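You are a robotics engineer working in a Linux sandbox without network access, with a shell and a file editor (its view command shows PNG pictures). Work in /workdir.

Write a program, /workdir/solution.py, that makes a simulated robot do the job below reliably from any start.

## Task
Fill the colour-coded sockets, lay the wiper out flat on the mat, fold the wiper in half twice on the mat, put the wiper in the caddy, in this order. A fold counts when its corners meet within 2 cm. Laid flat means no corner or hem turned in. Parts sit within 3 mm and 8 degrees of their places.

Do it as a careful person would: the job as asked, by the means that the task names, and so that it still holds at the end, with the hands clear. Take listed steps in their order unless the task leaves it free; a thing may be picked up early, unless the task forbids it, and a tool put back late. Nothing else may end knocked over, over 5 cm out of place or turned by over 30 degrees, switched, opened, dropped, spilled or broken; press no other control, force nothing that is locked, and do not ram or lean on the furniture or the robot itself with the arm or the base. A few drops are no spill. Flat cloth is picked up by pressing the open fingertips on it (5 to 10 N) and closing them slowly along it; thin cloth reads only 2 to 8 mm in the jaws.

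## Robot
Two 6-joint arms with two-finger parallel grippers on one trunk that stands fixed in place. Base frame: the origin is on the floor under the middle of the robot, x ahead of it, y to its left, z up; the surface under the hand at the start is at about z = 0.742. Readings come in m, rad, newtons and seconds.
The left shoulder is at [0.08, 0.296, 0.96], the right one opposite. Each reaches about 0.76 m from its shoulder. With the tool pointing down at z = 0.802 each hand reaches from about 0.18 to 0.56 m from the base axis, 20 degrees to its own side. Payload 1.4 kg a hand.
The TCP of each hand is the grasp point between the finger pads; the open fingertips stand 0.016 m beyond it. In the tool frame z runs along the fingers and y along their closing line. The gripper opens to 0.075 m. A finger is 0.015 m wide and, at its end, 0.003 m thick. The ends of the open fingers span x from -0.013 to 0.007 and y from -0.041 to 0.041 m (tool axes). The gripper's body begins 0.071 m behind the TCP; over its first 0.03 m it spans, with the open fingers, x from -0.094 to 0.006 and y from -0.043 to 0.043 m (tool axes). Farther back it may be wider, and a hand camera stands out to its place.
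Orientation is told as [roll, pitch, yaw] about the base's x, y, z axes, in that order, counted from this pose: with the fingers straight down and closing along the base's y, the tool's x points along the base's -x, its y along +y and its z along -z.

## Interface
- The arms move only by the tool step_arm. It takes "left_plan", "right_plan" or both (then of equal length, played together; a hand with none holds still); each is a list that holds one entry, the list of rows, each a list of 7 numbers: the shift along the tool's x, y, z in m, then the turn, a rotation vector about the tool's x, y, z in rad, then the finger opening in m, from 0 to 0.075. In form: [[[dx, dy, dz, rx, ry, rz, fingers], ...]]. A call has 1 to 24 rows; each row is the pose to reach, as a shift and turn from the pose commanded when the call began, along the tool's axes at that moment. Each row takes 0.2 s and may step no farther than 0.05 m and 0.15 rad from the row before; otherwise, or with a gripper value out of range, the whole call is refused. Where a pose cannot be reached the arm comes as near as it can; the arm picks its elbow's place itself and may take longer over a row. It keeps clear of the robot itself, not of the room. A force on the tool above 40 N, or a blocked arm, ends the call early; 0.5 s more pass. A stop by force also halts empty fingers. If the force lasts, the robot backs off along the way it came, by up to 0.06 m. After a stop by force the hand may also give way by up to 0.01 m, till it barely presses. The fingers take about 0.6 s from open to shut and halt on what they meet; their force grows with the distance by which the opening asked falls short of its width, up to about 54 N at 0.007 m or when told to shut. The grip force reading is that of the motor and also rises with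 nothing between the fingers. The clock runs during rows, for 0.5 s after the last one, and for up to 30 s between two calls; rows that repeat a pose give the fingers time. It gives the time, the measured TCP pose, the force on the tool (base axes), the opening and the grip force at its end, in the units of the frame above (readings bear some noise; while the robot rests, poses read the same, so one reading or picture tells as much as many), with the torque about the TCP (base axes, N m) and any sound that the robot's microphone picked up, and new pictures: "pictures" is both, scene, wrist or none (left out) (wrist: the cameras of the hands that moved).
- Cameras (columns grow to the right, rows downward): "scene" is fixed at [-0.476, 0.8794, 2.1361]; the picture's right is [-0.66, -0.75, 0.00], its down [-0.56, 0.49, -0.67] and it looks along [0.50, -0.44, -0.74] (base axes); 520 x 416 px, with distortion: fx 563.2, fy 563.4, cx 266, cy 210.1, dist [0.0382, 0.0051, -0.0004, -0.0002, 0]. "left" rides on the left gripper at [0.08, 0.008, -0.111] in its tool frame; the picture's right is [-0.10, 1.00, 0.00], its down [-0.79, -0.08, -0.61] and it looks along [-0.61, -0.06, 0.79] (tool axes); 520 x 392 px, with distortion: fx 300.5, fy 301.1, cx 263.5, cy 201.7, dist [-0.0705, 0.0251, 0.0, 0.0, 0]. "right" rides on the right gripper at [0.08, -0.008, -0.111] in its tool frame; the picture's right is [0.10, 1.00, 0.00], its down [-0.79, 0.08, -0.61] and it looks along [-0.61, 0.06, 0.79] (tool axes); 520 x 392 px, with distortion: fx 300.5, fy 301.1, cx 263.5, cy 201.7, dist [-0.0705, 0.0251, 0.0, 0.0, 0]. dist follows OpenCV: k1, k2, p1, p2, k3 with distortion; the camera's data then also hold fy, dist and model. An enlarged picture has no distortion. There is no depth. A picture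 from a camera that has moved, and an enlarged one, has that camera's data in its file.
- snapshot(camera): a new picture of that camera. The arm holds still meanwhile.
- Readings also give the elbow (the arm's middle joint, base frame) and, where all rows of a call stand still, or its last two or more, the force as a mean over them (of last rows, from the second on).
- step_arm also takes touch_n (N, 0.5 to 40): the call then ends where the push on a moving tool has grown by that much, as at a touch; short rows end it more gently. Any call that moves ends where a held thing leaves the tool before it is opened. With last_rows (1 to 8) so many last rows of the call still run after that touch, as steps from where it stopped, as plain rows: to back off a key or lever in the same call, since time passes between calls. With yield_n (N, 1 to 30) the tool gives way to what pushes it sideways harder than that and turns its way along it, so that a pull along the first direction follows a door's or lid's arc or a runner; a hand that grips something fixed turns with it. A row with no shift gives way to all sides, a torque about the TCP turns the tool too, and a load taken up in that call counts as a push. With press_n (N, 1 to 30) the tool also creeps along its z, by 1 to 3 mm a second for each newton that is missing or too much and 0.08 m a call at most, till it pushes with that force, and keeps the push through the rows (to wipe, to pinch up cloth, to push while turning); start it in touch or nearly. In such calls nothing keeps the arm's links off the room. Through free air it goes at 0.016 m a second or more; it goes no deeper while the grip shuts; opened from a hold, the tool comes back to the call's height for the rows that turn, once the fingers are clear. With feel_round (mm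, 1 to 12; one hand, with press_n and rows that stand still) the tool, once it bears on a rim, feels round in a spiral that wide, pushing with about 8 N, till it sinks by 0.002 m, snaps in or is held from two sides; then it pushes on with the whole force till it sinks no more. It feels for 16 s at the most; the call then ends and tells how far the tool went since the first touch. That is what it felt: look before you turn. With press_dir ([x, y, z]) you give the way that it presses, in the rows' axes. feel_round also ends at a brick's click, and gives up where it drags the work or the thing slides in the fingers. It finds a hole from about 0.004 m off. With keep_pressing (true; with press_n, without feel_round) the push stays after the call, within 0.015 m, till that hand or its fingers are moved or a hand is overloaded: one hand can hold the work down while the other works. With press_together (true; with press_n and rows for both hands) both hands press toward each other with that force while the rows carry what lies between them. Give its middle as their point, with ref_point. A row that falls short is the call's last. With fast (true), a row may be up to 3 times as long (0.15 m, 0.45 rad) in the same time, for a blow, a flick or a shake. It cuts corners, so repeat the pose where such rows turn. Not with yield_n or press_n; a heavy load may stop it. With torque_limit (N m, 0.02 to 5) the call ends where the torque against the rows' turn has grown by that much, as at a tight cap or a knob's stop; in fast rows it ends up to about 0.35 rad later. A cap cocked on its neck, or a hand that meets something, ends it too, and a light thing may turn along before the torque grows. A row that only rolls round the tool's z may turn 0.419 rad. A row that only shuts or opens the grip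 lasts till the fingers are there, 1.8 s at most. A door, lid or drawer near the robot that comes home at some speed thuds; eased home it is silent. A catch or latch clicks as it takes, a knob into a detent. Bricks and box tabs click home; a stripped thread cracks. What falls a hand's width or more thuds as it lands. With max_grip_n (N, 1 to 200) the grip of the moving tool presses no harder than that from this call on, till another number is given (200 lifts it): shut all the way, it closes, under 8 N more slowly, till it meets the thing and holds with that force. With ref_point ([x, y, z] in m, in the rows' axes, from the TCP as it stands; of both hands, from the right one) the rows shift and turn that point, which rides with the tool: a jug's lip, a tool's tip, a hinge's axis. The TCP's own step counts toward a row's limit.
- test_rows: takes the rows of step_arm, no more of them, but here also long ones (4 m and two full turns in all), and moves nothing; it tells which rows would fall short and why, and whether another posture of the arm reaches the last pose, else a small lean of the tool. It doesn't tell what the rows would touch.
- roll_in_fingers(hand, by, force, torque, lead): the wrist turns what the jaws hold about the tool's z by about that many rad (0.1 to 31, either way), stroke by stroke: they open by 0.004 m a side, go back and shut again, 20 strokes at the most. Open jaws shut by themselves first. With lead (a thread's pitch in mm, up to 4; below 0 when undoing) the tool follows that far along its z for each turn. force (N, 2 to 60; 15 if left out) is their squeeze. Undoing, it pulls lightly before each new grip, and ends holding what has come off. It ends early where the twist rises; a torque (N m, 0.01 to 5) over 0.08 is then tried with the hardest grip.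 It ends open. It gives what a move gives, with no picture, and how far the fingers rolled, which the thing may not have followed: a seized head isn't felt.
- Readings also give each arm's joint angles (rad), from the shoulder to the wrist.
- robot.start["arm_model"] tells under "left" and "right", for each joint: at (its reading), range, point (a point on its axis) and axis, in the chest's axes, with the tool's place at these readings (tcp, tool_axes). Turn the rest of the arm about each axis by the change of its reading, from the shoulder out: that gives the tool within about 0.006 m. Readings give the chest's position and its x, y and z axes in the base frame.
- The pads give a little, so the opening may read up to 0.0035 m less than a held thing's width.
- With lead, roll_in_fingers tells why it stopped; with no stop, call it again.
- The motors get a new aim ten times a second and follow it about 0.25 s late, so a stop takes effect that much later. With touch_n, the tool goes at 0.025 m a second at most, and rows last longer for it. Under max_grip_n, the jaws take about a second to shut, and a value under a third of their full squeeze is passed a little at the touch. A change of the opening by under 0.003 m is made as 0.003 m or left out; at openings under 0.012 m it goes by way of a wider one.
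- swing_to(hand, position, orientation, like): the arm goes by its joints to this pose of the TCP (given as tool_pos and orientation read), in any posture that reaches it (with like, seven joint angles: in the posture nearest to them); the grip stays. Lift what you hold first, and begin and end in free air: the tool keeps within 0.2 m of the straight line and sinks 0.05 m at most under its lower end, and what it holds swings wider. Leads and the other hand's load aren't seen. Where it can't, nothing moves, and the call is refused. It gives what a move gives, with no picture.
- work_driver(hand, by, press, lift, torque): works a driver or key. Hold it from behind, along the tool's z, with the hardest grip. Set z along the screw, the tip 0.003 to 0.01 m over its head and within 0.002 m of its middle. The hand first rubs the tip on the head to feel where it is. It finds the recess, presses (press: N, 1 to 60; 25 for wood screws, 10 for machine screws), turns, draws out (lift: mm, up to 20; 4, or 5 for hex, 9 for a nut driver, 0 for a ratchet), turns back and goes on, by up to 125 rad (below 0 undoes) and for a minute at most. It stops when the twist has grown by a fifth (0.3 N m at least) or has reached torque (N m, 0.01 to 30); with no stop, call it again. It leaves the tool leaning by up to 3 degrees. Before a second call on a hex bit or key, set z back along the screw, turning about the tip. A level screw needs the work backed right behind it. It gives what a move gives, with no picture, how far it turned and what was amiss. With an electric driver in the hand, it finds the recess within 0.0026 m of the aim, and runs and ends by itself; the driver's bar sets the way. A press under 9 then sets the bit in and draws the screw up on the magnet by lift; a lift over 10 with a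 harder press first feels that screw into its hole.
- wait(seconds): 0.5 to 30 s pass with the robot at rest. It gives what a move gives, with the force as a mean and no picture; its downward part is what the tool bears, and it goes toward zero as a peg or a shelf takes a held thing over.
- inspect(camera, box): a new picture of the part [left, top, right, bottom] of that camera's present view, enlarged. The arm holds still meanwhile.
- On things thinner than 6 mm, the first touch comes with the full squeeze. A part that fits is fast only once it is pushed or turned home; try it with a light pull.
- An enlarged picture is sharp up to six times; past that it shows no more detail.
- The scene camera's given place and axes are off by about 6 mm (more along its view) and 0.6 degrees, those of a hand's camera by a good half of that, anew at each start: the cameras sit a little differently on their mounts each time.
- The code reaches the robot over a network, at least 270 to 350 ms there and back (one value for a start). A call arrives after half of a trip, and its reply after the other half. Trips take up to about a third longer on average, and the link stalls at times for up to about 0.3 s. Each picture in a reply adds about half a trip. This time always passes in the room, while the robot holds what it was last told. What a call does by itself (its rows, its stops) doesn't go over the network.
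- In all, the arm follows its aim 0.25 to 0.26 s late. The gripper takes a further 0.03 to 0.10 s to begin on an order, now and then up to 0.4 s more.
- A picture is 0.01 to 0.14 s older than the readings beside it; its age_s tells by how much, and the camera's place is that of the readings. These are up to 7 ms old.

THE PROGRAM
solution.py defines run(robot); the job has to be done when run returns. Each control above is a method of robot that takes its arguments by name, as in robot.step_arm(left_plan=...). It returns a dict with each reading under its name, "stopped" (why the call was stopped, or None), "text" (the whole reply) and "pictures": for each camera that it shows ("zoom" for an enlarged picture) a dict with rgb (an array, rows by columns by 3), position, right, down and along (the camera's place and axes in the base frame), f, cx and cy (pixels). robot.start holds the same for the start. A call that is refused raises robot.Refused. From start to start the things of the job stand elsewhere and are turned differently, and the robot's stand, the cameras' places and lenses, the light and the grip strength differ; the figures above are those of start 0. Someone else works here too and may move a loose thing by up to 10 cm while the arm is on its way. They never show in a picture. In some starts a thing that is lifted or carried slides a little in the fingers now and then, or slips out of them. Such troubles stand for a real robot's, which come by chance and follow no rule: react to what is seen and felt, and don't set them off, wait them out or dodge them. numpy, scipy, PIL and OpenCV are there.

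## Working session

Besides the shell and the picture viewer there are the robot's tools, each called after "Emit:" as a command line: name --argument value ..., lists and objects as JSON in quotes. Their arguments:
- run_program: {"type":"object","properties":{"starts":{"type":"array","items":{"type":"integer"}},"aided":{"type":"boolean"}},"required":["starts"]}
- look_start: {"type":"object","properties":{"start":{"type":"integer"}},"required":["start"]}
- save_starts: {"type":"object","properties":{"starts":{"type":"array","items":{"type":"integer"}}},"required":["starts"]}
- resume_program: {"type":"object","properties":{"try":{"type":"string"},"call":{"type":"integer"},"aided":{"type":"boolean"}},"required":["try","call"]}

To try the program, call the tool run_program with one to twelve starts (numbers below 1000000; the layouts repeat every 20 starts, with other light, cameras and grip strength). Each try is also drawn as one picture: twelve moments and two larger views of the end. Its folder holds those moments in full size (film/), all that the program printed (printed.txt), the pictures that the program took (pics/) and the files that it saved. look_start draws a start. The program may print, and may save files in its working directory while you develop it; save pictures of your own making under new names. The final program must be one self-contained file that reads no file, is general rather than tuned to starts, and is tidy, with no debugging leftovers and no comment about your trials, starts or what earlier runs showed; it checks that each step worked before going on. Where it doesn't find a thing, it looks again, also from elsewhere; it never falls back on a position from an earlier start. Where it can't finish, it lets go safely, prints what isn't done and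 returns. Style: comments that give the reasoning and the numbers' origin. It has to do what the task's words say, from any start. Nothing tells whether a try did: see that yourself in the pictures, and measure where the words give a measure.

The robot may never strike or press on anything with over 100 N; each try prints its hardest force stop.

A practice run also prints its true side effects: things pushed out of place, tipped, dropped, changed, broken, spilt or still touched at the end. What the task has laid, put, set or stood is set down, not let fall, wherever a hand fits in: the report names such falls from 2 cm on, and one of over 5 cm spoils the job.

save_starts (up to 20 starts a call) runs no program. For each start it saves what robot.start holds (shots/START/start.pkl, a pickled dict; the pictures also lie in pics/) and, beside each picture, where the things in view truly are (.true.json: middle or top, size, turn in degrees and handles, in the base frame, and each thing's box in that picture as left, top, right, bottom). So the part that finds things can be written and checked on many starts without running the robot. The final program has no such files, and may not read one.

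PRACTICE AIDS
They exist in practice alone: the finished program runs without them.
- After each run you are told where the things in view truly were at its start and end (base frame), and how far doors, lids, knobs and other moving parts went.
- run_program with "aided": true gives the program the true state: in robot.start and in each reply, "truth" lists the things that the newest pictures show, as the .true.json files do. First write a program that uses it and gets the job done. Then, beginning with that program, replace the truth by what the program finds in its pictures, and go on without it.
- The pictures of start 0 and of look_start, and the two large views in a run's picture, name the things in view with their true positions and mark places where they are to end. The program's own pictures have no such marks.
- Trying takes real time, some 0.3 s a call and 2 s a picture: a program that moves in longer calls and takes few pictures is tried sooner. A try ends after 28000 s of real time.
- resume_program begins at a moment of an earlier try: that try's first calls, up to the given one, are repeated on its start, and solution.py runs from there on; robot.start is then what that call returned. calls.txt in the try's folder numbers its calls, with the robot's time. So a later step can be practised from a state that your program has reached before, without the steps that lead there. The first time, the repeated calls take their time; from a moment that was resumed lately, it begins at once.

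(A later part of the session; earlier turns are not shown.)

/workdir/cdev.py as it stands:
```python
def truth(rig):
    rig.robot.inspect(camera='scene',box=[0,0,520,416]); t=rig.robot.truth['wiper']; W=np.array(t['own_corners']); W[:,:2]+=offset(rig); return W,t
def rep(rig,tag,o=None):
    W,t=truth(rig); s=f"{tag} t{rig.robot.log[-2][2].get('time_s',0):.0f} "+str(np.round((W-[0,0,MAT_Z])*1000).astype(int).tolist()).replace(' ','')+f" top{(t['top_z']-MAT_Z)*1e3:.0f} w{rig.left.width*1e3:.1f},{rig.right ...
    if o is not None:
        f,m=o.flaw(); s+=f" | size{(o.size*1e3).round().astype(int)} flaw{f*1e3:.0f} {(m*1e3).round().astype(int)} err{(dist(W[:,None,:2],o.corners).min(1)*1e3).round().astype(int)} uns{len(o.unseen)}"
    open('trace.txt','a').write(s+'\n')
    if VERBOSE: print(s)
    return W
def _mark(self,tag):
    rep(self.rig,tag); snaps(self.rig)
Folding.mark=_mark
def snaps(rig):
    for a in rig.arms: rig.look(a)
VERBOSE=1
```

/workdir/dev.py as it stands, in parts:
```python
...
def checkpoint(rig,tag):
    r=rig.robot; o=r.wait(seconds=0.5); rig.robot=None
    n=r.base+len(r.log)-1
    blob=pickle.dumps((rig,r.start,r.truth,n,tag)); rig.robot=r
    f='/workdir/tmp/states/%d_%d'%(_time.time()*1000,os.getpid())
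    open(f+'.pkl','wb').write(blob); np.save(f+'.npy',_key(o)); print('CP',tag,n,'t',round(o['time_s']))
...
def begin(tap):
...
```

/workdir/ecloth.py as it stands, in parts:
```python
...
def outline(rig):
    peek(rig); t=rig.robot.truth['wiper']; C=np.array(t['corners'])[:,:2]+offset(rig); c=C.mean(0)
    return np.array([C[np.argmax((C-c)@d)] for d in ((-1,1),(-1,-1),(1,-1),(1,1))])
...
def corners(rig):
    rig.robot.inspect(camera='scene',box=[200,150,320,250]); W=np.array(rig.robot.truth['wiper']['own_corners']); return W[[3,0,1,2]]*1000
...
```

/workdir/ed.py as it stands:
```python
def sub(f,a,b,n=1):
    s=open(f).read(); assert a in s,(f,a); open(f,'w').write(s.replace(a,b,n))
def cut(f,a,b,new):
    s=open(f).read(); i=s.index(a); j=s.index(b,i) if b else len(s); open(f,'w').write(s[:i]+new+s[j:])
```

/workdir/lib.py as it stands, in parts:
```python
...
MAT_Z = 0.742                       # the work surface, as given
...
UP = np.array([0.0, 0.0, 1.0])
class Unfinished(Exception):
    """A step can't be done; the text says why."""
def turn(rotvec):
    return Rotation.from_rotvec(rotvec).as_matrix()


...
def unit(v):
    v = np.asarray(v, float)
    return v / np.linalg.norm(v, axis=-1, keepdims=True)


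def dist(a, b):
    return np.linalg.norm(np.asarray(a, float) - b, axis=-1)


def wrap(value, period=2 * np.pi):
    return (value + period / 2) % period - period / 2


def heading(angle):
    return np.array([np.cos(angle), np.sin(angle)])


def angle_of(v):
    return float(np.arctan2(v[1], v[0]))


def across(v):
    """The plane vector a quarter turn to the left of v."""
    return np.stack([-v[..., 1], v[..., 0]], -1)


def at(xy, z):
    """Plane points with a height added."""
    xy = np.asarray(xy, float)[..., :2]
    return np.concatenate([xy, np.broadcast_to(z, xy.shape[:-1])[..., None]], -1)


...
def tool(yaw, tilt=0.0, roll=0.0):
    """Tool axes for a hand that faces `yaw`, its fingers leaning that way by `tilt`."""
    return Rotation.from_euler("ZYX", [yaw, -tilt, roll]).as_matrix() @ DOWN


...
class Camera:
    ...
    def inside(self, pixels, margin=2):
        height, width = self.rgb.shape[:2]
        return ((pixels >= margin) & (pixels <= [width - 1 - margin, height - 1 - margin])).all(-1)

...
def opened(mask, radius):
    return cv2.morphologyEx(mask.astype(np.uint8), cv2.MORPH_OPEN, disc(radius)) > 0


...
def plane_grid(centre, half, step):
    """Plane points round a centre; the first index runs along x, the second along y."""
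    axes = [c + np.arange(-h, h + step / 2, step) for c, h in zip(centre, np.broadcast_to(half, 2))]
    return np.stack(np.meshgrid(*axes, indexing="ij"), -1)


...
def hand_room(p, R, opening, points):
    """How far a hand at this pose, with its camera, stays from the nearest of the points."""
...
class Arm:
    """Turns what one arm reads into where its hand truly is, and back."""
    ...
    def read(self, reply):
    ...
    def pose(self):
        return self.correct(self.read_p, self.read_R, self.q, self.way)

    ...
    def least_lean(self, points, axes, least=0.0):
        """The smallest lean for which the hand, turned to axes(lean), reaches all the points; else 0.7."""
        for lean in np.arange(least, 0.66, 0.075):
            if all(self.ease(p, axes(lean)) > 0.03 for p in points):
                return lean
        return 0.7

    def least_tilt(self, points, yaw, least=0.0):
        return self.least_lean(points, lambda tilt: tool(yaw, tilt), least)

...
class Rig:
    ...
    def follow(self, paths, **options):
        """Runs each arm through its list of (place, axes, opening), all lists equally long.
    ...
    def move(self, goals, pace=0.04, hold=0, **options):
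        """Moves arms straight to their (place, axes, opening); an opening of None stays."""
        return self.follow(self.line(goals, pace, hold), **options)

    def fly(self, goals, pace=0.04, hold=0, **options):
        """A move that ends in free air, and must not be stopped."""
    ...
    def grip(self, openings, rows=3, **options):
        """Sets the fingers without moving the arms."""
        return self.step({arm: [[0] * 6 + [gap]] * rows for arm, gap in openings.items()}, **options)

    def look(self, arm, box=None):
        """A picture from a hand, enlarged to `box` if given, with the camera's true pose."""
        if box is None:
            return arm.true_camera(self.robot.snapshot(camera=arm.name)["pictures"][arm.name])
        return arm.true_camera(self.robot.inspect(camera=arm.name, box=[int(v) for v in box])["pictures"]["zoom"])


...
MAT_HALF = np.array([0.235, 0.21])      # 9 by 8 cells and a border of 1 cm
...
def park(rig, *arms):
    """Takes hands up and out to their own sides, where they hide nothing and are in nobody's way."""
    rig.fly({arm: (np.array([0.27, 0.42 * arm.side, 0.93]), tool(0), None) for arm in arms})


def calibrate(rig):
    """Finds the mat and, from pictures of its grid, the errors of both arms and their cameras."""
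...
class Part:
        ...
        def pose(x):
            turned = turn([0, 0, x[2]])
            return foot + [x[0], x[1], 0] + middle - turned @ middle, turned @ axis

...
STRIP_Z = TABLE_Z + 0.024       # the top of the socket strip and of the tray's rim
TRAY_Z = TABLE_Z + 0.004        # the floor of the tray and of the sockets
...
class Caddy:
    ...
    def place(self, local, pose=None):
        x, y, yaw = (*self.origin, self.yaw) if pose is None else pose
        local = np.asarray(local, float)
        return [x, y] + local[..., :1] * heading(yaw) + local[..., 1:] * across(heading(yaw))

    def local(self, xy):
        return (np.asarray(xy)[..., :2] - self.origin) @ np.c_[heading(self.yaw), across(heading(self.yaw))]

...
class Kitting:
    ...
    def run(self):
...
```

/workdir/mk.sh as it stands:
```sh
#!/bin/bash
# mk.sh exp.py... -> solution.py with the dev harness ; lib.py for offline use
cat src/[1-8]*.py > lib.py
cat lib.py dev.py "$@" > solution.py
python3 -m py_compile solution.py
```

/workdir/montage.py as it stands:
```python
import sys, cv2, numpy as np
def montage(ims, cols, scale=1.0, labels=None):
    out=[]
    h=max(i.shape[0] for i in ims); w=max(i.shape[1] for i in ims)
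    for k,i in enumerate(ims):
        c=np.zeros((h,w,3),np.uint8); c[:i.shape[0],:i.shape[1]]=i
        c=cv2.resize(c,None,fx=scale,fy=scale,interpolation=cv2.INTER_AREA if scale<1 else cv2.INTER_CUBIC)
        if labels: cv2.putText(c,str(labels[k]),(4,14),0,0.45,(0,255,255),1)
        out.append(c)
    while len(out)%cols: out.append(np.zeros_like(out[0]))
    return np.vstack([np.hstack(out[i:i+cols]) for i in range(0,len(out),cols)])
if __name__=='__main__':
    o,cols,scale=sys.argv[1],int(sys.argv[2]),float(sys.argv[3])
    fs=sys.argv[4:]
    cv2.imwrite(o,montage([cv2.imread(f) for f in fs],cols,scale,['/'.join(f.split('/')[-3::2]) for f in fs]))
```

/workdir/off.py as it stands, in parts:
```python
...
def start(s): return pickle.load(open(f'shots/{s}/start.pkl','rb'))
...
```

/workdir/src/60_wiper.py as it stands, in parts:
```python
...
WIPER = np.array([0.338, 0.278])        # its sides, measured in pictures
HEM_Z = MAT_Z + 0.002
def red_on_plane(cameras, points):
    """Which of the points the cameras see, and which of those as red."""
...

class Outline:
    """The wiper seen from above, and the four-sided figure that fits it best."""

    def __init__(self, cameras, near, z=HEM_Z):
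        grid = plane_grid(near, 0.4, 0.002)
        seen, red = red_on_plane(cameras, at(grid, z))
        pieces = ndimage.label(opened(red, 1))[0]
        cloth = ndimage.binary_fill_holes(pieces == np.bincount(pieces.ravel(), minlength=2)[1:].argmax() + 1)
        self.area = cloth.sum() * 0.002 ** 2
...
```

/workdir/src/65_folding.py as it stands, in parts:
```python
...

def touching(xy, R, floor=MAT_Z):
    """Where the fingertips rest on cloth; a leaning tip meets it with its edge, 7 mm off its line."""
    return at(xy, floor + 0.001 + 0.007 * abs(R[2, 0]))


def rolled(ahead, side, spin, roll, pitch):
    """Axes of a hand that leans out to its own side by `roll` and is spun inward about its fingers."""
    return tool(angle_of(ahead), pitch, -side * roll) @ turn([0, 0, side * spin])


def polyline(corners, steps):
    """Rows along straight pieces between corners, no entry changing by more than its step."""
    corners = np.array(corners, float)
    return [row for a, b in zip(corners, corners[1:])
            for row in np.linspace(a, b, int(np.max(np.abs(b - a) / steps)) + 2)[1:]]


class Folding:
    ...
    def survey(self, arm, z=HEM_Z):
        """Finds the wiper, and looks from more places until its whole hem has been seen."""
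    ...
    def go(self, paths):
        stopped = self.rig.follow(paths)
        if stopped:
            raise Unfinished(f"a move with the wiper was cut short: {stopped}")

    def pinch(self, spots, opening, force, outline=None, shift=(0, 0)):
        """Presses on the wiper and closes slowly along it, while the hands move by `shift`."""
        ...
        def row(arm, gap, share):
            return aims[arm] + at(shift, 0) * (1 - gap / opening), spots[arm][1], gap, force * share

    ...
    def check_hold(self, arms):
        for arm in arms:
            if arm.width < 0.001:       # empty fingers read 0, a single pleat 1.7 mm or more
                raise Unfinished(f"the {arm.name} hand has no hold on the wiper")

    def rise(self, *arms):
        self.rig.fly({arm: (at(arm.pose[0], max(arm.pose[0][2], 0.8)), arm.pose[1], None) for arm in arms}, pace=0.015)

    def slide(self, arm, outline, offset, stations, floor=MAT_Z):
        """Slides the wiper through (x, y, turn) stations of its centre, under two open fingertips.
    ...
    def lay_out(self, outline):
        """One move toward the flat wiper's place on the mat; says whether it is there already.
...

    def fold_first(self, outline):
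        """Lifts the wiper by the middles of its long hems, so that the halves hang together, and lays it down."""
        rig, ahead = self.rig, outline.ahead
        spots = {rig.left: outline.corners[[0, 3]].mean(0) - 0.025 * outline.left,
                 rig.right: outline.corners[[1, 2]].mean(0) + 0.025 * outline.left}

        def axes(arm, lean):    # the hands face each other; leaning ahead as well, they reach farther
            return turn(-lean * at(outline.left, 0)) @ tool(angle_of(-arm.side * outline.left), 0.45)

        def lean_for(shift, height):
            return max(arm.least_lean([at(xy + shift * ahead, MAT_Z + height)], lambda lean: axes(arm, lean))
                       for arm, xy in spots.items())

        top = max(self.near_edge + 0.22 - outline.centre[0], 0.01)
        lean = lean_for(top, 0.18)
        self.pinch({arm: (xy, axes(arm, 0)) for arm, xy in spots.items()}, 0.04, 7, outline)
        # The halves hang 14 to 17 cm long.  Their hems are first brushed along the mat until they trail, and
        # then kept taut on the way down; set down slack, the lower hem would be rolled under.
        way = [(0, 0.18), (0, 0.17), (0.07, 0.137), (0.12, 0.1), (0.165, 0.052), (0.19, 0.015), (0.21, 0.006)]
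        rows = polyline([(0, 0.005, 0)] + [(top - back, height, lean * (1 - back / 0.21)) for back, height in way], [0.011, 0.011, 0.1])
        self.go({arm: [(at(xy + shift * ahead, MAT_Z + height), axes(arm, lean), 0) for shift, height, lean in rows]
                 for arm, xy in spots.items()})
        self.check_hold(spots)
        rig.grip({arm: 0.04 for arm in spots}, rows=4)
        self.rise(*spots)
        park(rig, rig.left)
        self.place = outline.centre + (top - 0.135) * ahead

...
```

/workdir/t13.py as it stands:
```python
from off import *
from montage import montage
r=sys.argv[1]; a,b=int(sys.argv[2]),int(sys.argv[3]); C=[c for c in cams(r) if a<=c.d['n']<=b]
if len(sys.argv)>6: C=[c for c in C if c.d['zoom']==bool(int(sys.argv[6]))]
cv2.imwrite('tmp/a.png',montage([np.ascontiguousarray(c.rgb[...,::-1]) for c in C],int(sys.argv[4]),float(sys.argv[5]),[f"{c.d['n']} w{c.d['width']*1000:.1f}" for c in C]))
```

View /workdir/tmp/a.png

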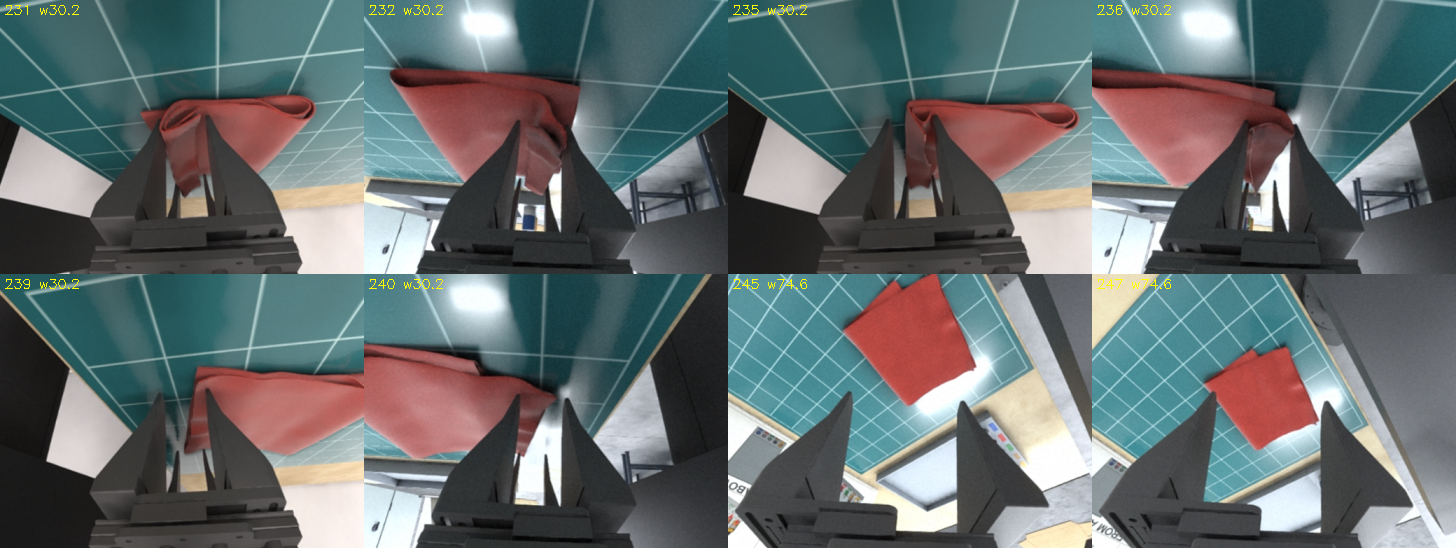

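```bash
cd /workdir && cat > k5.py <<'EOF'
from lib import *
import pickle
st=pickle.load(open('shots/0/start.pkl','rb')); L=Arm(st,'left')
def ax(tilt,lean): return turn([0,-lean,0])@tool(-np.pi/2,tilt)
for tilt in (0.3,0.45):
  for y in (-0.03,0,0.03,0.06):
    print('tilt',tilt,'y',y,'lean',{x:round(float(L.least_lean([np.array([x,y,0.752])],lambda l:ax(tilt,l))),2) for x in (.47,.51,.54,.56,.59,.62,.64)})
# room to the first socketed part
for tilt in (0.2,0.3,0.45):
    P=np.array([[0,0,z] for z in np.linspace(.76,.828,8)])
    print(tilt,[(d,round(min(hand_room(np.array([x,-d,0.745]),ax(tilt,0),0.045,P) for x in np.arange(-.1,.1,.01))*1e3)) for d in (.13,.14,.15,.16,.17)])
# transfer: closing along y, pitch needed
for x,y in ((.46,.04),(.56,.04),(.56,.3),(.56,.14),(.61,.14),(.61,.4)):
    print(x,y,[round(float(L.least_lean([np.array([x,y,0.745]),np.array([x,y,0.8])],lambda t:tool(0,t,r))),2) for r in (0,-0.2,-0.5)])
EOF
python3 k5.py | sed 's/np.float64//g'; sed -n 150,253p src/50_parts.py
```

```text
tilt 0.3 y -0.03 lean {0.47: 0.0, 0.51: 0.07, 0.54: 0.22, 0.56: 0.3, 0.59: 0.38, 0.62: 0.53, 0.64: 0.6}
tilt 0.3 y 0 lean {0.47: 0.0, 0.51: 0.0, 0.54: 0.15, 0.56: 0.22, 0.59: 0.3, 0.62: 0.45, 0.64: 0.53}
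tilt 0.3 y 0.03 lean {0.47: 0.0, 0.51: 0.0, 0.54: 0.07, 0.56: 0.15, 0.59: 0.22, 0.62: 0.38, 0.64: 0.45}
tilt 0.3 y 0.06 lean {0.47: 0.0, 0.51: 0.0, 0.54: 0.0, 0.56: 0.07, 0.59: 0.22, 0.62: 0.3, 0.64: 0.38}
tilt 0.45 y -0.03 lean {0.47: 0.0, 0.51: 0.0, 0.54: 0.07, 0.56: 0.15, 0.59: 0.3, 0.62: 0.45, 0.64: 0.53}
tilt 0.45 y 0 lean {0.47: 0.0, 0.51: 0.0, 0.54: 0.07, 0.56: 0.15, 0.59: 0.22, 0.62: 0.38, 0.64: 0.45}
tilt 0.45 y 0.03 lean {0.47: 0.0, 0.51: 0.0, 0.54: 0.0, 0.56: 0.07, 0.59: 0.15, 0.62: 0.3, 0.64: 0.38}
tilt 0.45 y 0.06 lean {0.47: 0.0, 0.51: 0.0, 0.54: 0.0, 0.56: 0.0, 0.59: 0.15, 0.62: 0.22, 0.64: 0.38}
0.2 [(0.13, 1), (0.14, 11), (0.15, 21), (0.16, 30), (0.17, 40)]
0.3 [(0.13, 0), (0.14, 0), (0.15, 9), (0.16, 18), (0.17, 28)]
0.45 [(0.13, 0), (0.14, 0), (0.15, 0), (0.16, 0), (0.17, 7)]
0.46 0.04 [0.0, 0.0, 0.0]
0.56 0.04 [0.38, 0.3, 0.15]
0.56 0.3 [0.15, 0.15, 0.15]
0.56 0.14 [0.22, 0.15, 0.15]
0.61 0.14 [0.38, 0.38, 0.3]
0.61 0.4 [0.38, 0.38, 0.53]
        return (foot, axis) if score > 0.95 else (None, None)       # true matches reach 1.2 to 1.8


def kit():
    """The five parts, measured in close pictures (mm)."""
    gauge = [(0, 9.9), (44, 9.9), (45, 5.5), (65, 5.5)], (1, 1, 0), [0, 1, 3]
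    return [Part("wax stick", "blue", [(0, 11.4), (34.7, 11.4), (61, 11.4)], (0, 1), [0, 1, 2]),
            Part("red gauge", "red", *gauge), Part("green gauge", "green", *gauge),
            Part("tip brush", "brown", [(0, 11), (48.5, 11), (49.5, 8), (71, 9.7)], (1, 1, 2), [0, 1]),
            Part("oil dropper", "yellow", [(0, 13.5), (24, 13.5), (44, 13.5), (52, 13.5), (63, 6.5), (84, 2.7)],
                 (1, 2, 1, 1, 0), [0, 4])]


STRIP_Z = TABLE_Z + 0.024       # the top of the socket strip and of the tray's rim
TRAY_Z = TABLE_Z + 0.004        # the floor of the tray and of the sockets
PITCH = 0.04
LABEL_HALF = np.array([0.005, 0.013])
LABEL_AHEAD = -0.024            # from its socket, along the caddy
CADDY_BOX = np.array([[-0.033, -0.108], [0.297, 0.108]])    # from the middle socket: along, across
TRAY_BOX = np.array([[0.031, -0.1], [0.289, 0.1]])


def find_labels(camera):
    """The colour labels in a picture, as (colour, place, direction of the long side)."""
    points = plane_grid(camera.on_plane(camera.pixel(camera.p + camera.R[:, 2]), STRIP_Z), 0.3, 0.001)
    pixels = camera.pixel(at(points, STRIP_Z)).astype(np.float32)
    a, b = tints(cv2.remap(camera.rgb, pixels, None, cv2.INTER_LINEAR))
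    seen = cv2.remap(camera.clear.astype(np.uint8), pixels, None, cv2.INTER_NEAREST) > 0
    pieces = ndimage.label(opened((np.hypot(a, b) > 0.2) & seen, 1))[0]
    labels = []
    for number, window in enumerate(ndimage.find_objects(pieces), 1):
        piece = pieces[window] == number
        if 170 < piece.sum() < 400:         # 26 by 10 mm, give or take the blur
            spots = points[window][piece]
            spread, axes = np.linalg.eigh(np.cov(spots.T))
            if np.all(np.abs(np.sqrt(3 * spread) - LABEL_HALF) < 0.0017) and piece.sum() > 1e7 * np.sqrt(spread.prod()):
                u, v = np.median(a[window][piece]), np.median(b[window][piece])
                colour = "blue" if v < -0.15 else "green" if u < 0 else "red" if u > v else \
                    "yellow" if v > 0.58 else "brown"
                labels.append((colour, spots.mean(0), axes[:, 1]))
    return labels


class Caddy:
    """The caddy's pose, given by its middle socket and the direction from there into the tray."""

    def __init__(self):
        self.origin, self.yaw = None, 0.0
        self.slots = None       # for each colour, how many pitches its socket lies to the left of the middle

    def place(self, local, pose=None):
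        x, y, yaw = (*self.origin, self.yaw) if pose is None else pose
        local = np.asarray(local, float)
        return [x, y] + local[..., :1] * heading(yaw) + local[..., 1:] * across(heading(yaw))

    def local(self, xy):
        return (np.asarray(xy)[..., :2] - self.origin) @ np.c_[heading(self.yaw), across(heading(self.yaw))]

    def socket(self, part):
        return self.place([0, self.slots[part.colour] * PITCH])

    def within(self, box, xy, margin=0.0):
        local = self.local(xy)
        return ((local > box[0] - margin) & (local < box[1] + margin)).all(-1)

    def read_code(self, cameras):
        """Finds the row of five labels, and which colour is where; says whether it could."""
        labels = [label for camera in cameras for label in find_labels(camera)]
        for _, middle, along in labels:
            along = along * np.sign(along[1])       # the caddy's front faces the robot
            row = {}
            for colour, place, _ in labels:
                slot = round((place - middle) @ along / PITCH)
                if abs(slot) <= 2 and dist(place, middle + slot * PITCH * along) < 0.008:
                    row[colour] = slot
            if sorted(row.values()) == [-2, -1, 0, 1, 2]:
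                self.slots = row
                return any([self.sight(camera) for camera in cameras])
        return False

    def sight(self, camera):
        """Takes the pose from a picture that shows two labels or more; says whether it did."""
        labels = find_labels(camera)
        poses = []
        for colour, place, along in labels:
            for other, there, _ in labels:
                gap = (self.slots[other] - self.slots[colour]) * PITCH
                if gap > 0 and abs(dist(place, there) - gap) < 0.004 and abs(unit(there - place) @ along) > 0.97:
                    yaw = angle_of(there - place) - np.pi / 2
                    poses.append((gap, *self.place([-LABEL_AHEAD, -self.slots[colour] * PITCH], (*place, yaw)), yaw))
        if not poses:
            return False
        *origin, self.yaw = max(poses)[1:]
        self.origin = np.array(origin)
        return True

    def wire(self, pose):
        """The outlines of the labels, as fit_edges takes them."""
        corners = LABEL_HALF * [[-1, -1], [-1, 1], [1, 1], [1, -1], [-1, -1]]
        ring = np.concatenate([np.linspace(a, b, count)[1:-1]
                               for a, b, count in zip(corners, corners[1:], (12, 7, 12, 7))])
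        onward = ring + 0.001 * (np.abs(ring) < LABEL_HALF - 1e-6)
        middles = np.array([[[LABEL_AHEAD, slot * PITCH]] for slot in self.slots.values()])
        return tuple(at(self.place((middles + points).reshape(-1, 2), pose), STRIP_Z) for points in (ring, onward))
```

```bash
cd /workdir && python3 - <<'EOF'
from ed import *
f='src/65_folding.py'
s=open(f).read()
a=s.index('def rolled('); b=s.index('def polyline')
s=s[:a]+'''def facing_in(ahead, side, lean=0.0):
    """Axes of a hand that faces the other one and closes along `ahead`; leaning that way, it reaches farther.

    Tilted by 0.45, the two grippers' bodies stay 3 cm apart when their tips are 13 cm apart.
    """
    return turn(-lean * at(across(ahead), 0)) @ tool(angle_of(-side * across(ahead)), 0.45)


'''+s[b:]
a=s.index('    def fold_first(')
s=s[:a]+'''    def lean_for(self, spots, ahead, height):
        return max(arm.least_lean([at(xy, MAT_Z + height)], lambda lean: facing_in(ahead, arm.side, lean))
                   for arm, xy in spots.items())

    def fold_first(self, outline):
        """Lifts the wiper by the middles of its long hems, so that the halves hang together, and lays it down."""
        rig, ahead = self.rig, outline.ahead
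        spots = {rig.left: outline.corners[[0, 3]].mean(0) - 0.025 * outline.left,
                 rig.right: outline.corners[[1, 2]].mean(0) + 0.025 * outline.left}
        top = max(self.near_edge + 0.22 - outline.centre[0], 0.01)
        lean = self.lean_for({arm: xy + top * ahead for arm, xy in spots.items()}, ahead, 0.18)
        self.pinch({arm: (xy, facing_in(ahead, arm.side)) for arm, xy in spots.items()}, 0.04, 7, outline)
        # The halves hang 14 to 17 cm long.  Their hems are first brushed along the mat until they trail, and
        # then kept taut on the way down; set down slack, the lower hem would be rolled under.
        way = [(0, 0.18), (0, 0.17), (0.07, 0.137), (0.12, 0.1), (0.165, 0.052), (0.19, 0.015), (0.21, 0.006)]
        rows = polyline([(0, 0.005, 0)] + [(top - back, height, lean * (1 - back / 0.21)) for back, height in way],
                        [0.011, 0.011, 0.1])
        self.go({arm: [(at(xy + shift * ahead, MAT_Z + height), facing_in(ahead, arm.side, lean), 0)
                       for shift, height, lean in rows] for arm, xy in spots.items()})
        self.check_hold(spots)
        rig.grip({arm: 0.04 for arm in spots}, rows=4)
        self.rise(*spots)
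        park(rig, rig.left)
        self.place = outline.centre + (top - 0.135) * ahead

    def turn_strip(self, outline):
        """Slides the strip to where the second fold is made: pointing ahead, its open side to the left."""
        # Nearer than 0.26 the hands would meet the robot's deck; farther left, the parts in their sockets.
        goal = np.array([max(0.26, self.near_edge + 0.015) + WIPER[1] / 2, self.rig.mat[1]])
        angle = np.pi / 2 - angle_of(outline.ahead)
        if dist(outline.centre, goal) < 0.014 and abs(angle) < 0.1:
            return True
        # While it turns, its corners are to stay on the mat.
        pivot = np.maximum(goal, self.rig.mat - MAT_HALF + 0.175)
        stations = [(*pivot, 0), (*pivot, angle)] if abs(angle) > 0.3 else []
        self.slide(self.rig.right, outline, np.zeros(2), stations + [(*goal, angle)])
        return False

    def fold_second(self, outline):
        """Carries the strip's near end over onto its far end."""
        rig, ahead, left = self.rig, -outline.left, outline.ahead
        near, far = outline.corners[[3, 0]].mean(0), outline.corners[[2, 1]]
        half = outline.size[0] / 2 - 0.021

        def hands(middle, left):
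            return {arm: middle + arm.side * half * left for arm in rig.arms}

        def rows(middle, left, height, lean, opening):
            return {arm: (at(xy, MAT_Z + height), facing_in(-across(left), arm.side, lean), opening)
                    for arm, xy in hands(middle, left).items()}

        def swing(shares, end, end_left, lean):
            path = [rows(start + k * (end - start), unit(left + k * (end_left - left)),
                         0.006 + 0.008 * k + 0.15 * np.sqrt(k - k * k), lean * k, 0) for k in shares]
            self.go({arm: [row[arm] for row in path] for arm in rig.arms})
            self.check_hold(rig.arms)

        # The inner fingers pin the strip and the outer ones push its hem toward them: so both layers buckle.
        opening = P['g']
        start = near + (P['edge'] + opening) * ahead
        self.pinch({arm: (xy, facing_in(ahead, arm.side)) for arm, xy in hands(start - opening / 2 * ahead, left).items()},
                   opening, P['F'], outline, opening / 2 * ahead)
        self.mark('pinched')
        shares = (1 - np.cos(np.linspace(0, np.pi, 25)[1:])) / 2
        swing(shares[:11], far.mean(0) - P['used'] * ahead, left, 0)

        # Pinching draws the far end a centimetre or two out of place, so it is measured again from half way.
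        far = np.array([corner_seen(rig.look(arm), xy, unit(ahead + arm.side * left)) for arm, xy in zip(rig.arms, far)])
        self.mark('mid'+str((far*1e3).round().tolist()))
        end_left = unit(far[0] - far[1])
        ahead = -across(end_left)
        end = far.mean(0) - P['used'] * ahead
        lean = self.lean_for(hands(end, end_left), ahead, 0.012)
        swing(shares[11:], end, end_left, lean)
        self.mark('down')

        # The pleat leaves the hem curled back; the trailing fingers turn it over as they pass on.
        shovel = max(self.lean_for(hands(end + P['brush'] * ahead, end_left), ahead, 0.012), 0.15)
        way = polyline([(0, 0.012, lean), (0, 0.012, lean), (0, 0.012, lean), (0.02, P['h'], max(lean, 0.15)), (P['brush'], P['h'], shovel), (P['brush'], 0.04, shovel)], [0.006, 0.01, 0.1])
        path = [rows(end + shift * ahead, end_left, height + 0.015 * np.sin(lean), lean, 0.03) for shift, height, lean in way]
        self.go({arm: [row[arm] for row in path] for arm in rig.arms})
        self.mark('brushed')
        rig.fly(rows(end, end_left, 0.13, lean, None))
        park(rig, rig.left)
        self.place = end - 0.015 * ahead

    # -- Step 4: into the caddy

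    def line_up(self, outline):
        """Slides the packet beside the tray, its last fold toward it; says whether it is there already."""
        caddy = self.kitting.caddy
        goal, angle = caddy.place([TRAY_ALONG, -0.29]), wrap(caddy.yaw - angle_of(outline.ahead))
        if np.all(np.abs(caddy.local(outline.centre) - caddy.local(goal)) < [0.015, 0.04]) and abs(angle) < 0.12:
            return True
        offset = (turn(-angle * UP) @ at(-0.025 * heading(caddy.yaw), 0))[:2]
        self.slide(self.rig.right, outline, offset, [(*outline.centre, angle), (*goal, angle)])
        return False

    def put_away(self, outline):
        """Takes the packet by its last fold, draws it over the tray's rim, and lays it down inside."""
        rig, arm, caddy = self.rig, self.rig.left, self.kitting.caddy
        opening, fold = P['tg'], outline.corners[[0, 3]].mean(0)
        start, yaw = fold - P['pin'] * outline.left, angle_of(outline.ahead)
        end = caddy.place([TRAY_ALONG, 0.075 - P['pin']])
        tilt = arm.least_tilt([at(start, MAT_Z), at(start, MAT_Z + 0.06), at(end, TRAY_Z), at(end, TRAY_Z + 0.06)], yaw)
        self.pinch({arm: (start + opening / 2 * outline.left, tool(yaw, tilt, P['troll']))}, opening, P['tF'], outline, -opening / 2 * outline.left)
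        self.mark('scooped')
        rim = caddy.place([TRAY_ALONG, -0.13])
        way = polyline([(*start, MAT_Z + 0.008, yaw), (*(start + 0.02 * outline.left), MAT_Z + 0.02, yaw), (*rim, STRIP_Z + 0.014, caddy.yaw),
                        (*caddy.place([TRAY_ALONG, -0.05]), STRIP_Z + 0.014, caddy.yaw), (*end, TRAY_Z + 0.01, caddy.yaw)], [0.012, 0.012, 0.01, 0.05])
        path = [(row[:3], tool(row[3], tilt), 0) for row in way]
        k = len(path) * 2 // 3
        self.go({arm: path[:k]}); self.mark('rim')
        self.go({arm: path[k:]}); self.mark('in')
        self.check_hold([arm])
        rig.move({arm: (at(end + 0.018 * across(heading(caddy.yaw)), TRAY_Z + 0.01), tool(caddy.yaw, tilt), 0.036)}, pace=0.006, hold=2)
        self.rise(arm)
        self.place = caddy.place([TRAY_ALONG, 0])

    def mark(self, tag):
        pass
'''
s=s.replace('''def touching(''','''TRAY_ALONG = 0.17       # the packet's place in the tray: here the hand's camera stays clear of the parts
P = dict(g=0.045, edge=0.007, F=8, used=0.055, brush=0.085, h=0.01, tg=0.04, pin=0.027, troll=-0.08, tF=6)


def touching(''')
open(f,'w').write(s)
s=open('src/60_wiper.py').read()
s=s.replace('''class Outline:''','''def corner_seen(camera, near, outward):
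    """Where a picture shows a corner of the wiper that was within 4 cm of `near`."""
    grid = plane_grid(near, 0.05, 0.001)
    points = grid[opened(red_on_plane([camera], at(grid, HEM_Z))[1], 1)]
    if len(points) < 30:
        raise Unfinished("the wiper's end has been drawn away")
    return points[np.argsort(points @ outward)[-10:]].mean(0) + 0.002 * outward


class Outline:''')
open('src/60_wiper.py','w').write(s)
EOF
cat > c1.py <<'EOF'
def experiment(tap):
    rig=begin(tap); r,l=rig.right,rig.left; tag=rig.tag
    if tag=='start': calibrate(rig); checkpoint(rig,'cal'); tag='cal'
    if tag=='cal':
        K=rig.kit=Kitting(rig); K.run(); park(rig,l); checkpoint(rig,'parts'); tag='parts'
    if tag=='parts':
        F=rig.fold=Folding(rig,rig.kit)
        for _ in range(6):
            o=F.survey(r); rep(rig,'lay',o)
            if F.lay_out(o): break
        rig.o=o; checkpoint(rig,'flat'); tag='flat'
    F,o=rig.fold,rig.o
    if tag=='flat':
        F.fold_first(o); tag='strip'
    if tag=='strip':
        for _ in range(3):
            o=F.survey(r); W=rep(rig,'strip',o)
            if F.turn_strip(o): break
        print('fold1',np.sort(dist(W[:,None],W).ravel())[[4,6]].round(3)*1e3)
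        rig.o=o; checkpoint(rig,'turned'); tag='turned'
    if tag=='turned':
        F.fold_second(o); o=F.survey(r); W=rep(rig,'packet',o); print('fold2',round(dist(W[:,None],W).max()*1e3))
        rig.o=o; checkpoint(rig,'packet'); tag='packet'
    if tag=='packet':
        for _ in range(3):
            if F.line_up(o): break
            o=F.survey(r); W=rep(rig,'lined',o)
        print('lined',round(dist(W[:,None],W).max()*1e3)); park(rig,r); rig.o=o; checkpoint(rig,'lined'); tag='lined'
    if tag=='lined':
        F.put_away(o); o=F.survey(l,TRAY_Z+0.002); W=rep(rig,'tray',o); print('tray',round(dist(W[:,None],W).max()*1e3)); park(rig,l,r)
EOF
./mk.sh cdev.py c1.py
```

```text
(no output)
```

Emit:
resume_program --try "061_start0" --call 212 --aided true

```text
start 0: the program ran to its end; ended at 438 s after 88 calls; force stops 0; side effects: none; picture: runs/069_start0/film.png
truly, at the start (base frame, m): oil dropper middle [0.234, 0.334, 0.782], turned 131.0 degrees; tip brush middle [0.233, 0.413, 0.776], turned 118.0 degrees; green gauge middle [0.215, 0.179, 0.773], turned -56.0 degrees; red gauge middle [0.249, 0.243, 0.773], turned -59.0 degrees; wax stick middle [0.323, 0.478, 0.771], turned -139.0 degrees; wiper middle [0.451, -0.362, 0.742], its own corners [[0.273, -0.248, 0.744], [0.298, -0.513, 0.742], [0.635, -0.481, 0.741], [0.603, -0.205, 0.743]], 99% lying open; mat top [0.42, -0.07, 0.742], turned -90.0 degrees; caddy top [0.488, 0.275, 0.744], turned -90.0 degrees; caddy middle [0.46, 0.275, 0.752], turned -90.0 degrees
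truly, at the end (base frame, m): oil dropper middle [0.327, 0.355, 0.786], turned 143.0 degrees; tip brush middle [0.328, 0.314, 0.78], turned 130.0 degrees; green gauge middle [0.328, 0.275, 0.776], turned -78.0 degrees; red gauge middle [0.328, 0.235, 0.776], turned -79.0 degrees; wax stick middle [0.328, 0.194, 0.774], turned -127.0 degrees; wiper middle [0.487, 0.262, 0.748], its own corners [[0.55, 0.192, 0.751], [0.56, 0.186, 0.745], [0.561, 0.185, 0.747], [0.547, 0.173, 0.751]], 27% lying open; mat top [0.42, -0.07, 0.742], turned -90.0 degrees; caddy top [0.488, 0.275, 0.744], turned -90.0 degrees; caddy middle [0.46, 0.275, 0.752], turned -90.0 degrees
strip t0 [[280,52,1],[556,47,1],[558,50,3],[281,59,2]] top9 w39.6,74.4 | size[168 277] flaw4 [4 1 3 2] err[7 3 0 2] uns0
strip t0 [[261,5,1],[536,11,1],[538,14,3],[261,11,2]] top9 w39.6,74.4 | size[168 278] flaw3 [5 2 3 2] err[6 3 1 2] uns0
fold1 [4. 6.]
CP turned 234 t 339
pinched t351 [[295,-1,1],[533,8,1],[534,11,3],[294,5,2]] top22 w3.8,1.9
mid[[534.0, 10.0], [535.0, -154.0]] t0 [[383,4,67],[532,8,1],[534,11,3],[373,8,71]] top96 w3.8,1.9
down t362 [[467,2,7],[532,9,1],[534,11,3],[462,6,8]] top31 w3.8,1.9
brushed t368 [[546,6,8],[585,14,1],[586,17,3],[550,15,11]] top23 w29.8,30.0
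packet t0 [[546,6,8],[585,14,1],[586,17,3],[550,15,11]] top23 w29.8,74.6 | size[171 124] flaw6 [3 3 1 2] err[42  8  5 36] uns0
fold2 42
CP packet 265 t 382
lined t0 [[586,-34,8],[593,-76,1],[595,-77,3],[593,-37,10]] top24 w29.8,74.6 | size[171 126] flaw16 [4 5 2 3] err[43  4  2 39] uns0
lined 44
CP lined 278 t 407
scooped t418 [[580,-45,9],[583,-83,1],[585,-85,3],[588,-50,13]] top30 w4.1,74.6
rim t423 [[546,90,7],[558,97,1],[560,96,3],[545,75,5]] top61 w2.2,74.6
in t427 [[553,176,16],[566,180,3],[567,180,5],[548,166,24]] top49 w2.2,74.6
tray t0 [[556,186,9],[566,180,3],[567,179,5],[553,167,9]] top22 w74.9,74.6 | size[169 144] flaw6 [ 4  6 10  2] err[25 20 19  9] uns3
tray 19
```

```bash
cd /workdir && python3 t13.py last 226 999 6 0.5
```

```text
(no output)
```

View /workdir/tmp/a.png

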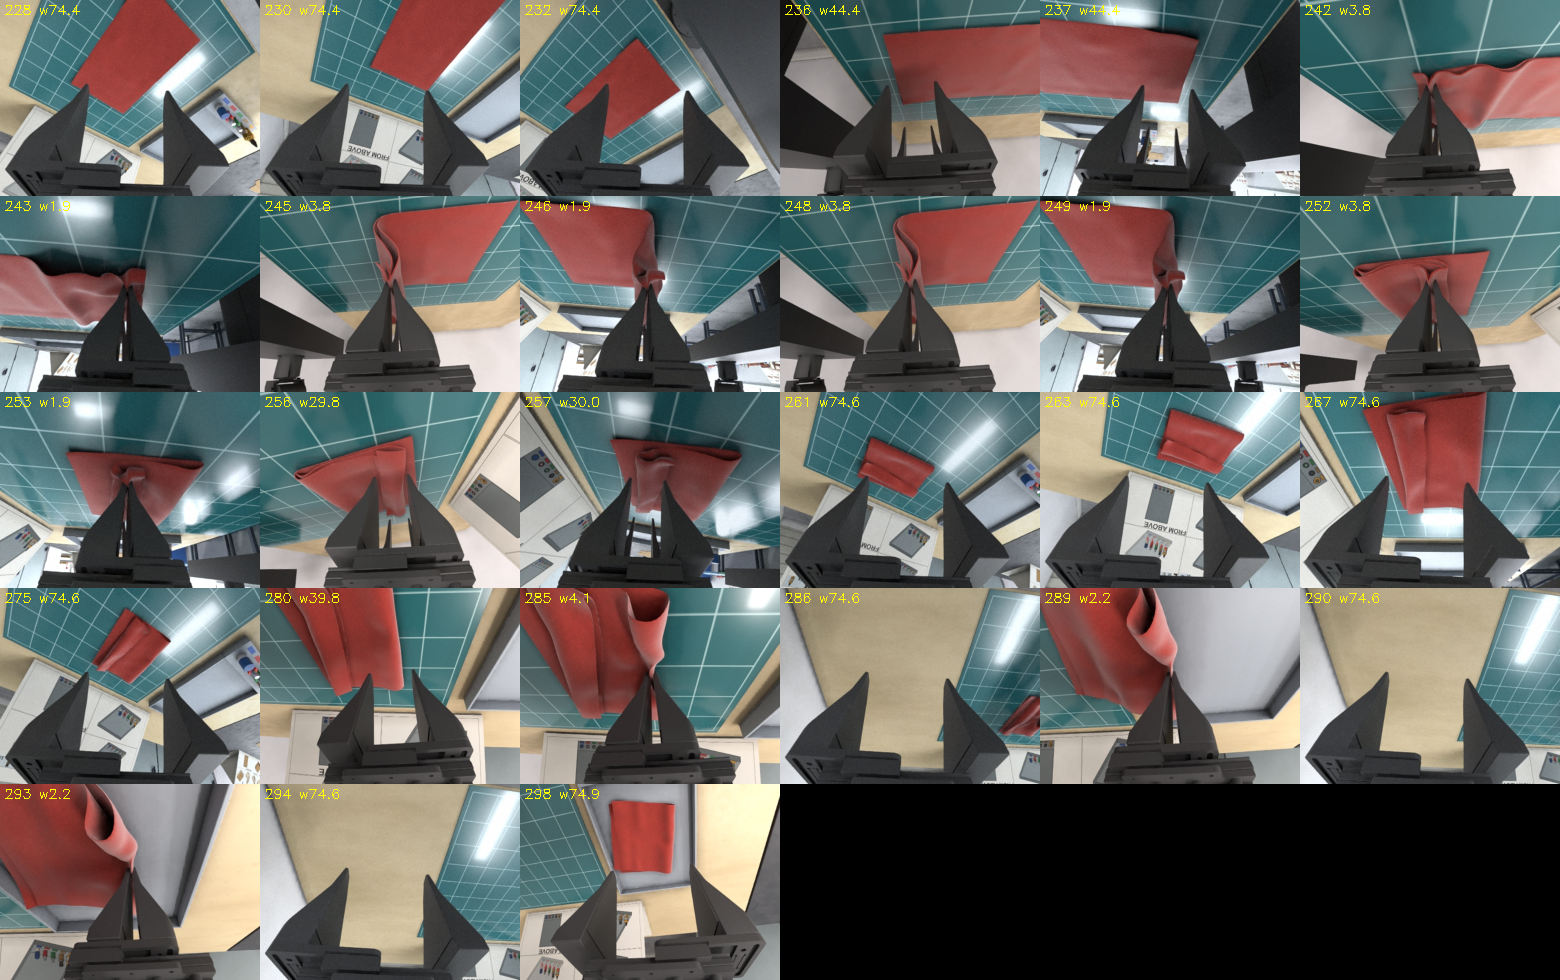

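```bash
cd /workdir && cat > e27.py <<'EOF'
def experiment(tap):
    rig=begin(tap); F=rig.fold; r,l=rig.right,rig.left
    for g,edge,Fz,lean,shift in TRIALS:
        W0=truth(rig)[0]; o=np.argsort(W0[:,0]); nr=o[:2]; near=W0[nr,:2]; far=W0[o[2:],:2].mean(0)
        ahead=unit(far-near.mean(0)); left=across(ahead); nl=near[np.argmax(near@left)]; nl=nl+ahead*((near@ahead).min()-nl@ahead)
        mid=nl-0.086*left+(edge+g/2)*ahead; S={a:mid+a.side*0.063*left for a in rig.arms}; R={a:facing_in(ahead,a.side,lean) for a in S}
        try: F.pinch({a:(S[a],R[a]) for a in S},g,Fz,None,shift*g/2*ahead)
        except Unfinished as e: print(e)
        S={a:S[a]+shift*g/2*ahead for a in S}; w=l.width,r.width
        rig.move({a:(at(S[a]+0.015*ahead,MAT_Z+0.045),R[a],0) for a in S},pace=0.01,hold=1); W=truth(rig)[0]; p=l.pose[0]
        rig.note=str((g,edge)); rig.look(l,[170,120,350,255]); rig.look(r,[170,120,350,255])
        print((g,edge,Fz,lean,shift),'w',np.round(np.array([*w,l.width,r.width])*1e3,1),'corner-tip dx',((W[nr,:2]-p[:2])@ahead*1e3).round(),'dz',((W[nr,2]-p[2])*1e3).round(),'far moved',((W[o[2:],:2].mean(0)-far)*1e3).round())
        rig.move({a:(touching(S[a],R[a]),R[a],0) for a in S},pace=0.01)
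        rig.follow({a:[(touching(S[a],R[a]),R[a],0,4)]*2+[(touching(S[a]-k*0.03*ahead,R[a]),R[a],0.06*k,4) for k in np.linspace(0,1,10)]+[(at(S[a]-0.03*ahead,MAT_Z+0.04),R[a],0.06)]*2 for a in S})
TRIALS=[(0.045,-0.004,8,0.04,1),(0.035,-0.004,8,0.05,1),(0.055,-0.004,8,0.04,1),(0.045,-0.004,14,0.08,1),(0.035,0.003,8,0,1),(0.045,0.002,8,0,1),(0.045,-0.004,5,0.04,1)]
EOF
./mk.sh cdev.py e27.py
```

```text
(no output)
```

Emit:
resume_program --try "069_start0" --call 234 --aided true

```text
start 0: the program ran to its end; ended at 469 s after 77 calls; force stops 0; side effects: none; picture: runs/070_start0/film.png
truly, at the start (base frame, m): oil dropper middle [0.234, 0.334, 0.782], turned 131.0 degrees; tip brush middle [0.233, 0.413, 0.776], turned 118.0 degrees; green gauge middle [0.215, 0.179, 0.773], turned -56.0 degrees; red gauge middle [0.249, 0.243, 0.773], turned -59.0 degrees; wax stick middle [0.323, 0.478, 0.771], turned -139.0 degrees; wiper middle [0.451, -0.362, 0.742], its own corners [[0.273, -0.248, 0.744], [0.298, -0.513, 0.742], [0.635, -0.481, 0.741], [0.603, -0.205, 0.743]], 99% lying open; mat top [0.42, -0.07, 0.742], turned -90.0 degrees; caddy top [0.488, 0.275, 0.744], turned -90.0 degrees; caddy middle [0.46, 0.275, 0.752], turned -90.0 degrees
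truly, at the end (base frame, m): oil dropper middle [0.327, 0.355, 0.786], turned 143.0 degrees; tip brush middle [0.328, 0.314, 0.78], turned 130.0 degrees; green gauge middle [0.328, 0.275, 0.776], turned -78.0 degrees; red gauge middle [0.328, 0.235, 0.776], turned -79.0 degrees; wax stick middle [0.328, 0.194, 0.774], turned -127.0 degrees; wiper middle [0.341, -0.066, 0.747], its own corners [[0.24, -0.02, 0.756], [0.428, 0.048, 0.743], [0.445, 0.047, 0.743], [0.249, 0.006, 0.75]], 44% lying open; mat top [0.42, -0.07, 0.742], turned -90.0 degrees; caddy top [0.488, 0.275, 0.744], turned -90.0 degrees; caddy middle [0.46, 0.275, 0.752], turned -90.0 degrees
(0.045, -0.004, 8, 0.04, 1) w [4.8 3.8 4.8 3.8] corner-tip dx [-2. -3.] dz [-5. -3.] far moved [-3. -1.]
(0.035, -0.004, 8, 0.05, 1) w [3.8 3.8 3.8 3.8] corner-tip dx [-2. -1.] dz [11. -2.] far moved [-6.  5.]
(0.055, -0.004, 8, 0.04, 1) w [8.2 3.8 8.2 3.6] corner-tip dx [-2. -1.] dz [10.  8.] far moved [-4.  4.]
(0.045, -0.004, 14, 0.08, 1) w [4.6 4.1 4.6 3.8] corner-tip dx [-4. -2.] dz [-1. -1.] far moved [13.  3.]
(0.035, 0.003, 8, 0, 1) w [2.9 3.1 2.9 3.1] corner-tip dx [-30.  -1.] dz [-35.   7.] far moved [15. -8.]
(0.045, 0.002, 8, 0, 1) w [1.  3.4 1.  3.4] corner-tip dx [-51. -26.] dz [-34. -41.] far moved [ 5. -4.]
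(0.045, -0.004, 5, 0.04, 1) w [2.6 4.1 2.6 4.1] corner-tip dx [-3. -2.] dz [21.  9.] far moved [ 3. -3.]
```

```bash
cd /workdir && python3 t13.py last 226 999 6 0.5
```

```text
(no output)
```

View /workdir/tmp/a.png

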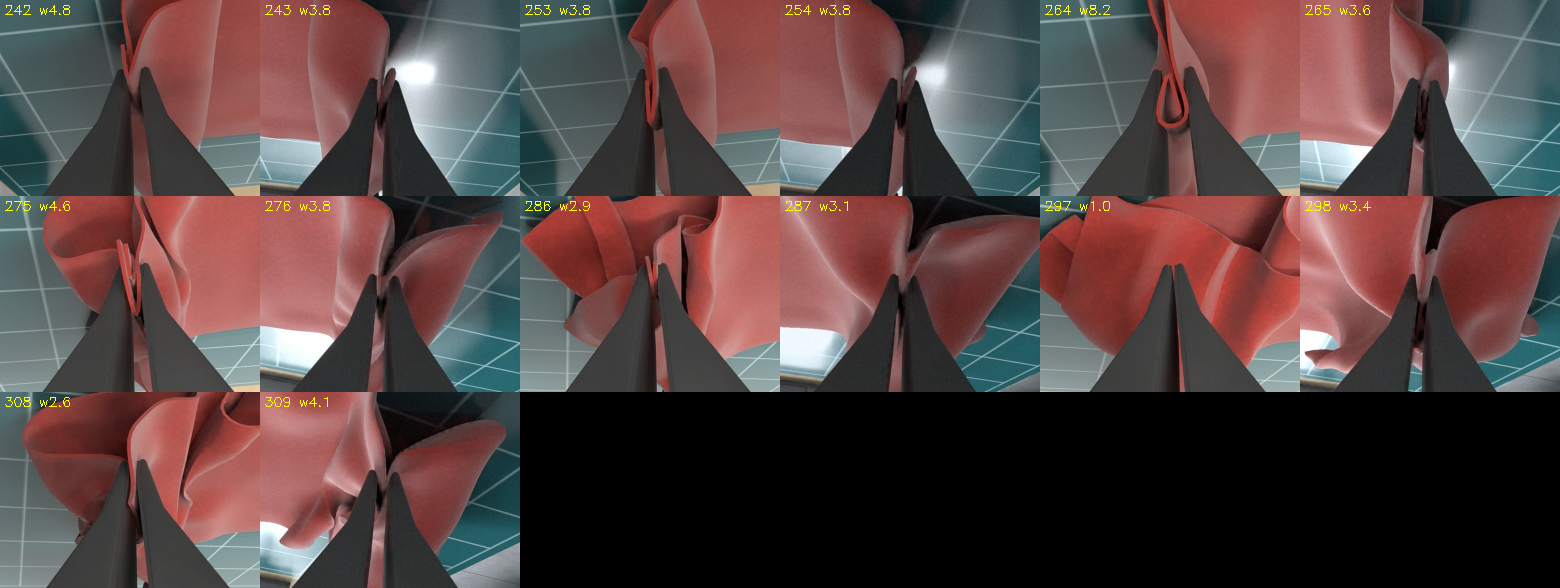

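```bash
cd /workdir && python3 - <<'EOF'
from ed import *
f='src/65_folding.py'
s=open(f).read()
s=s.replace("P = dict(g=0.045, edge=0.007, F=8, used=0.055, brush=0.085, h=0.01,","P = dict(g=0.04, edge=-0.005, F=8, used=0.036, brush=0.035, h=0.01,")
s=s.replace("self.pinch({arm: (xy, facing_in(ahead, arm.side)) for arm, xy in hands(start","self.pinch({arm: (xy, facing_in(ahead, arm.side, 0.05)) for arm, xy in hands(start")
a=s.index("        # The pleat leaves the hem curled back"); b=s.index("        self.mark('brushed')")
s=s[:a]+'''        # The hem stands up between the fingers; it springs flat as they open and pass on above it.
        lean = self.lean_for(hands(end + P['brush'] * ahead, end_left), ahead, 0.04)
        for shift, height in ((0.014, 0.016), (P['brush'], 0.03)):
            rig.fly(rows(end + shift * ahead, end_left, height, lean, 0.045), pace=0.005)
'''+s[b:]
open(f,'w').write(s)
EOF
./mk.sh cdev.py c1.py
```

```text
(no output)
```

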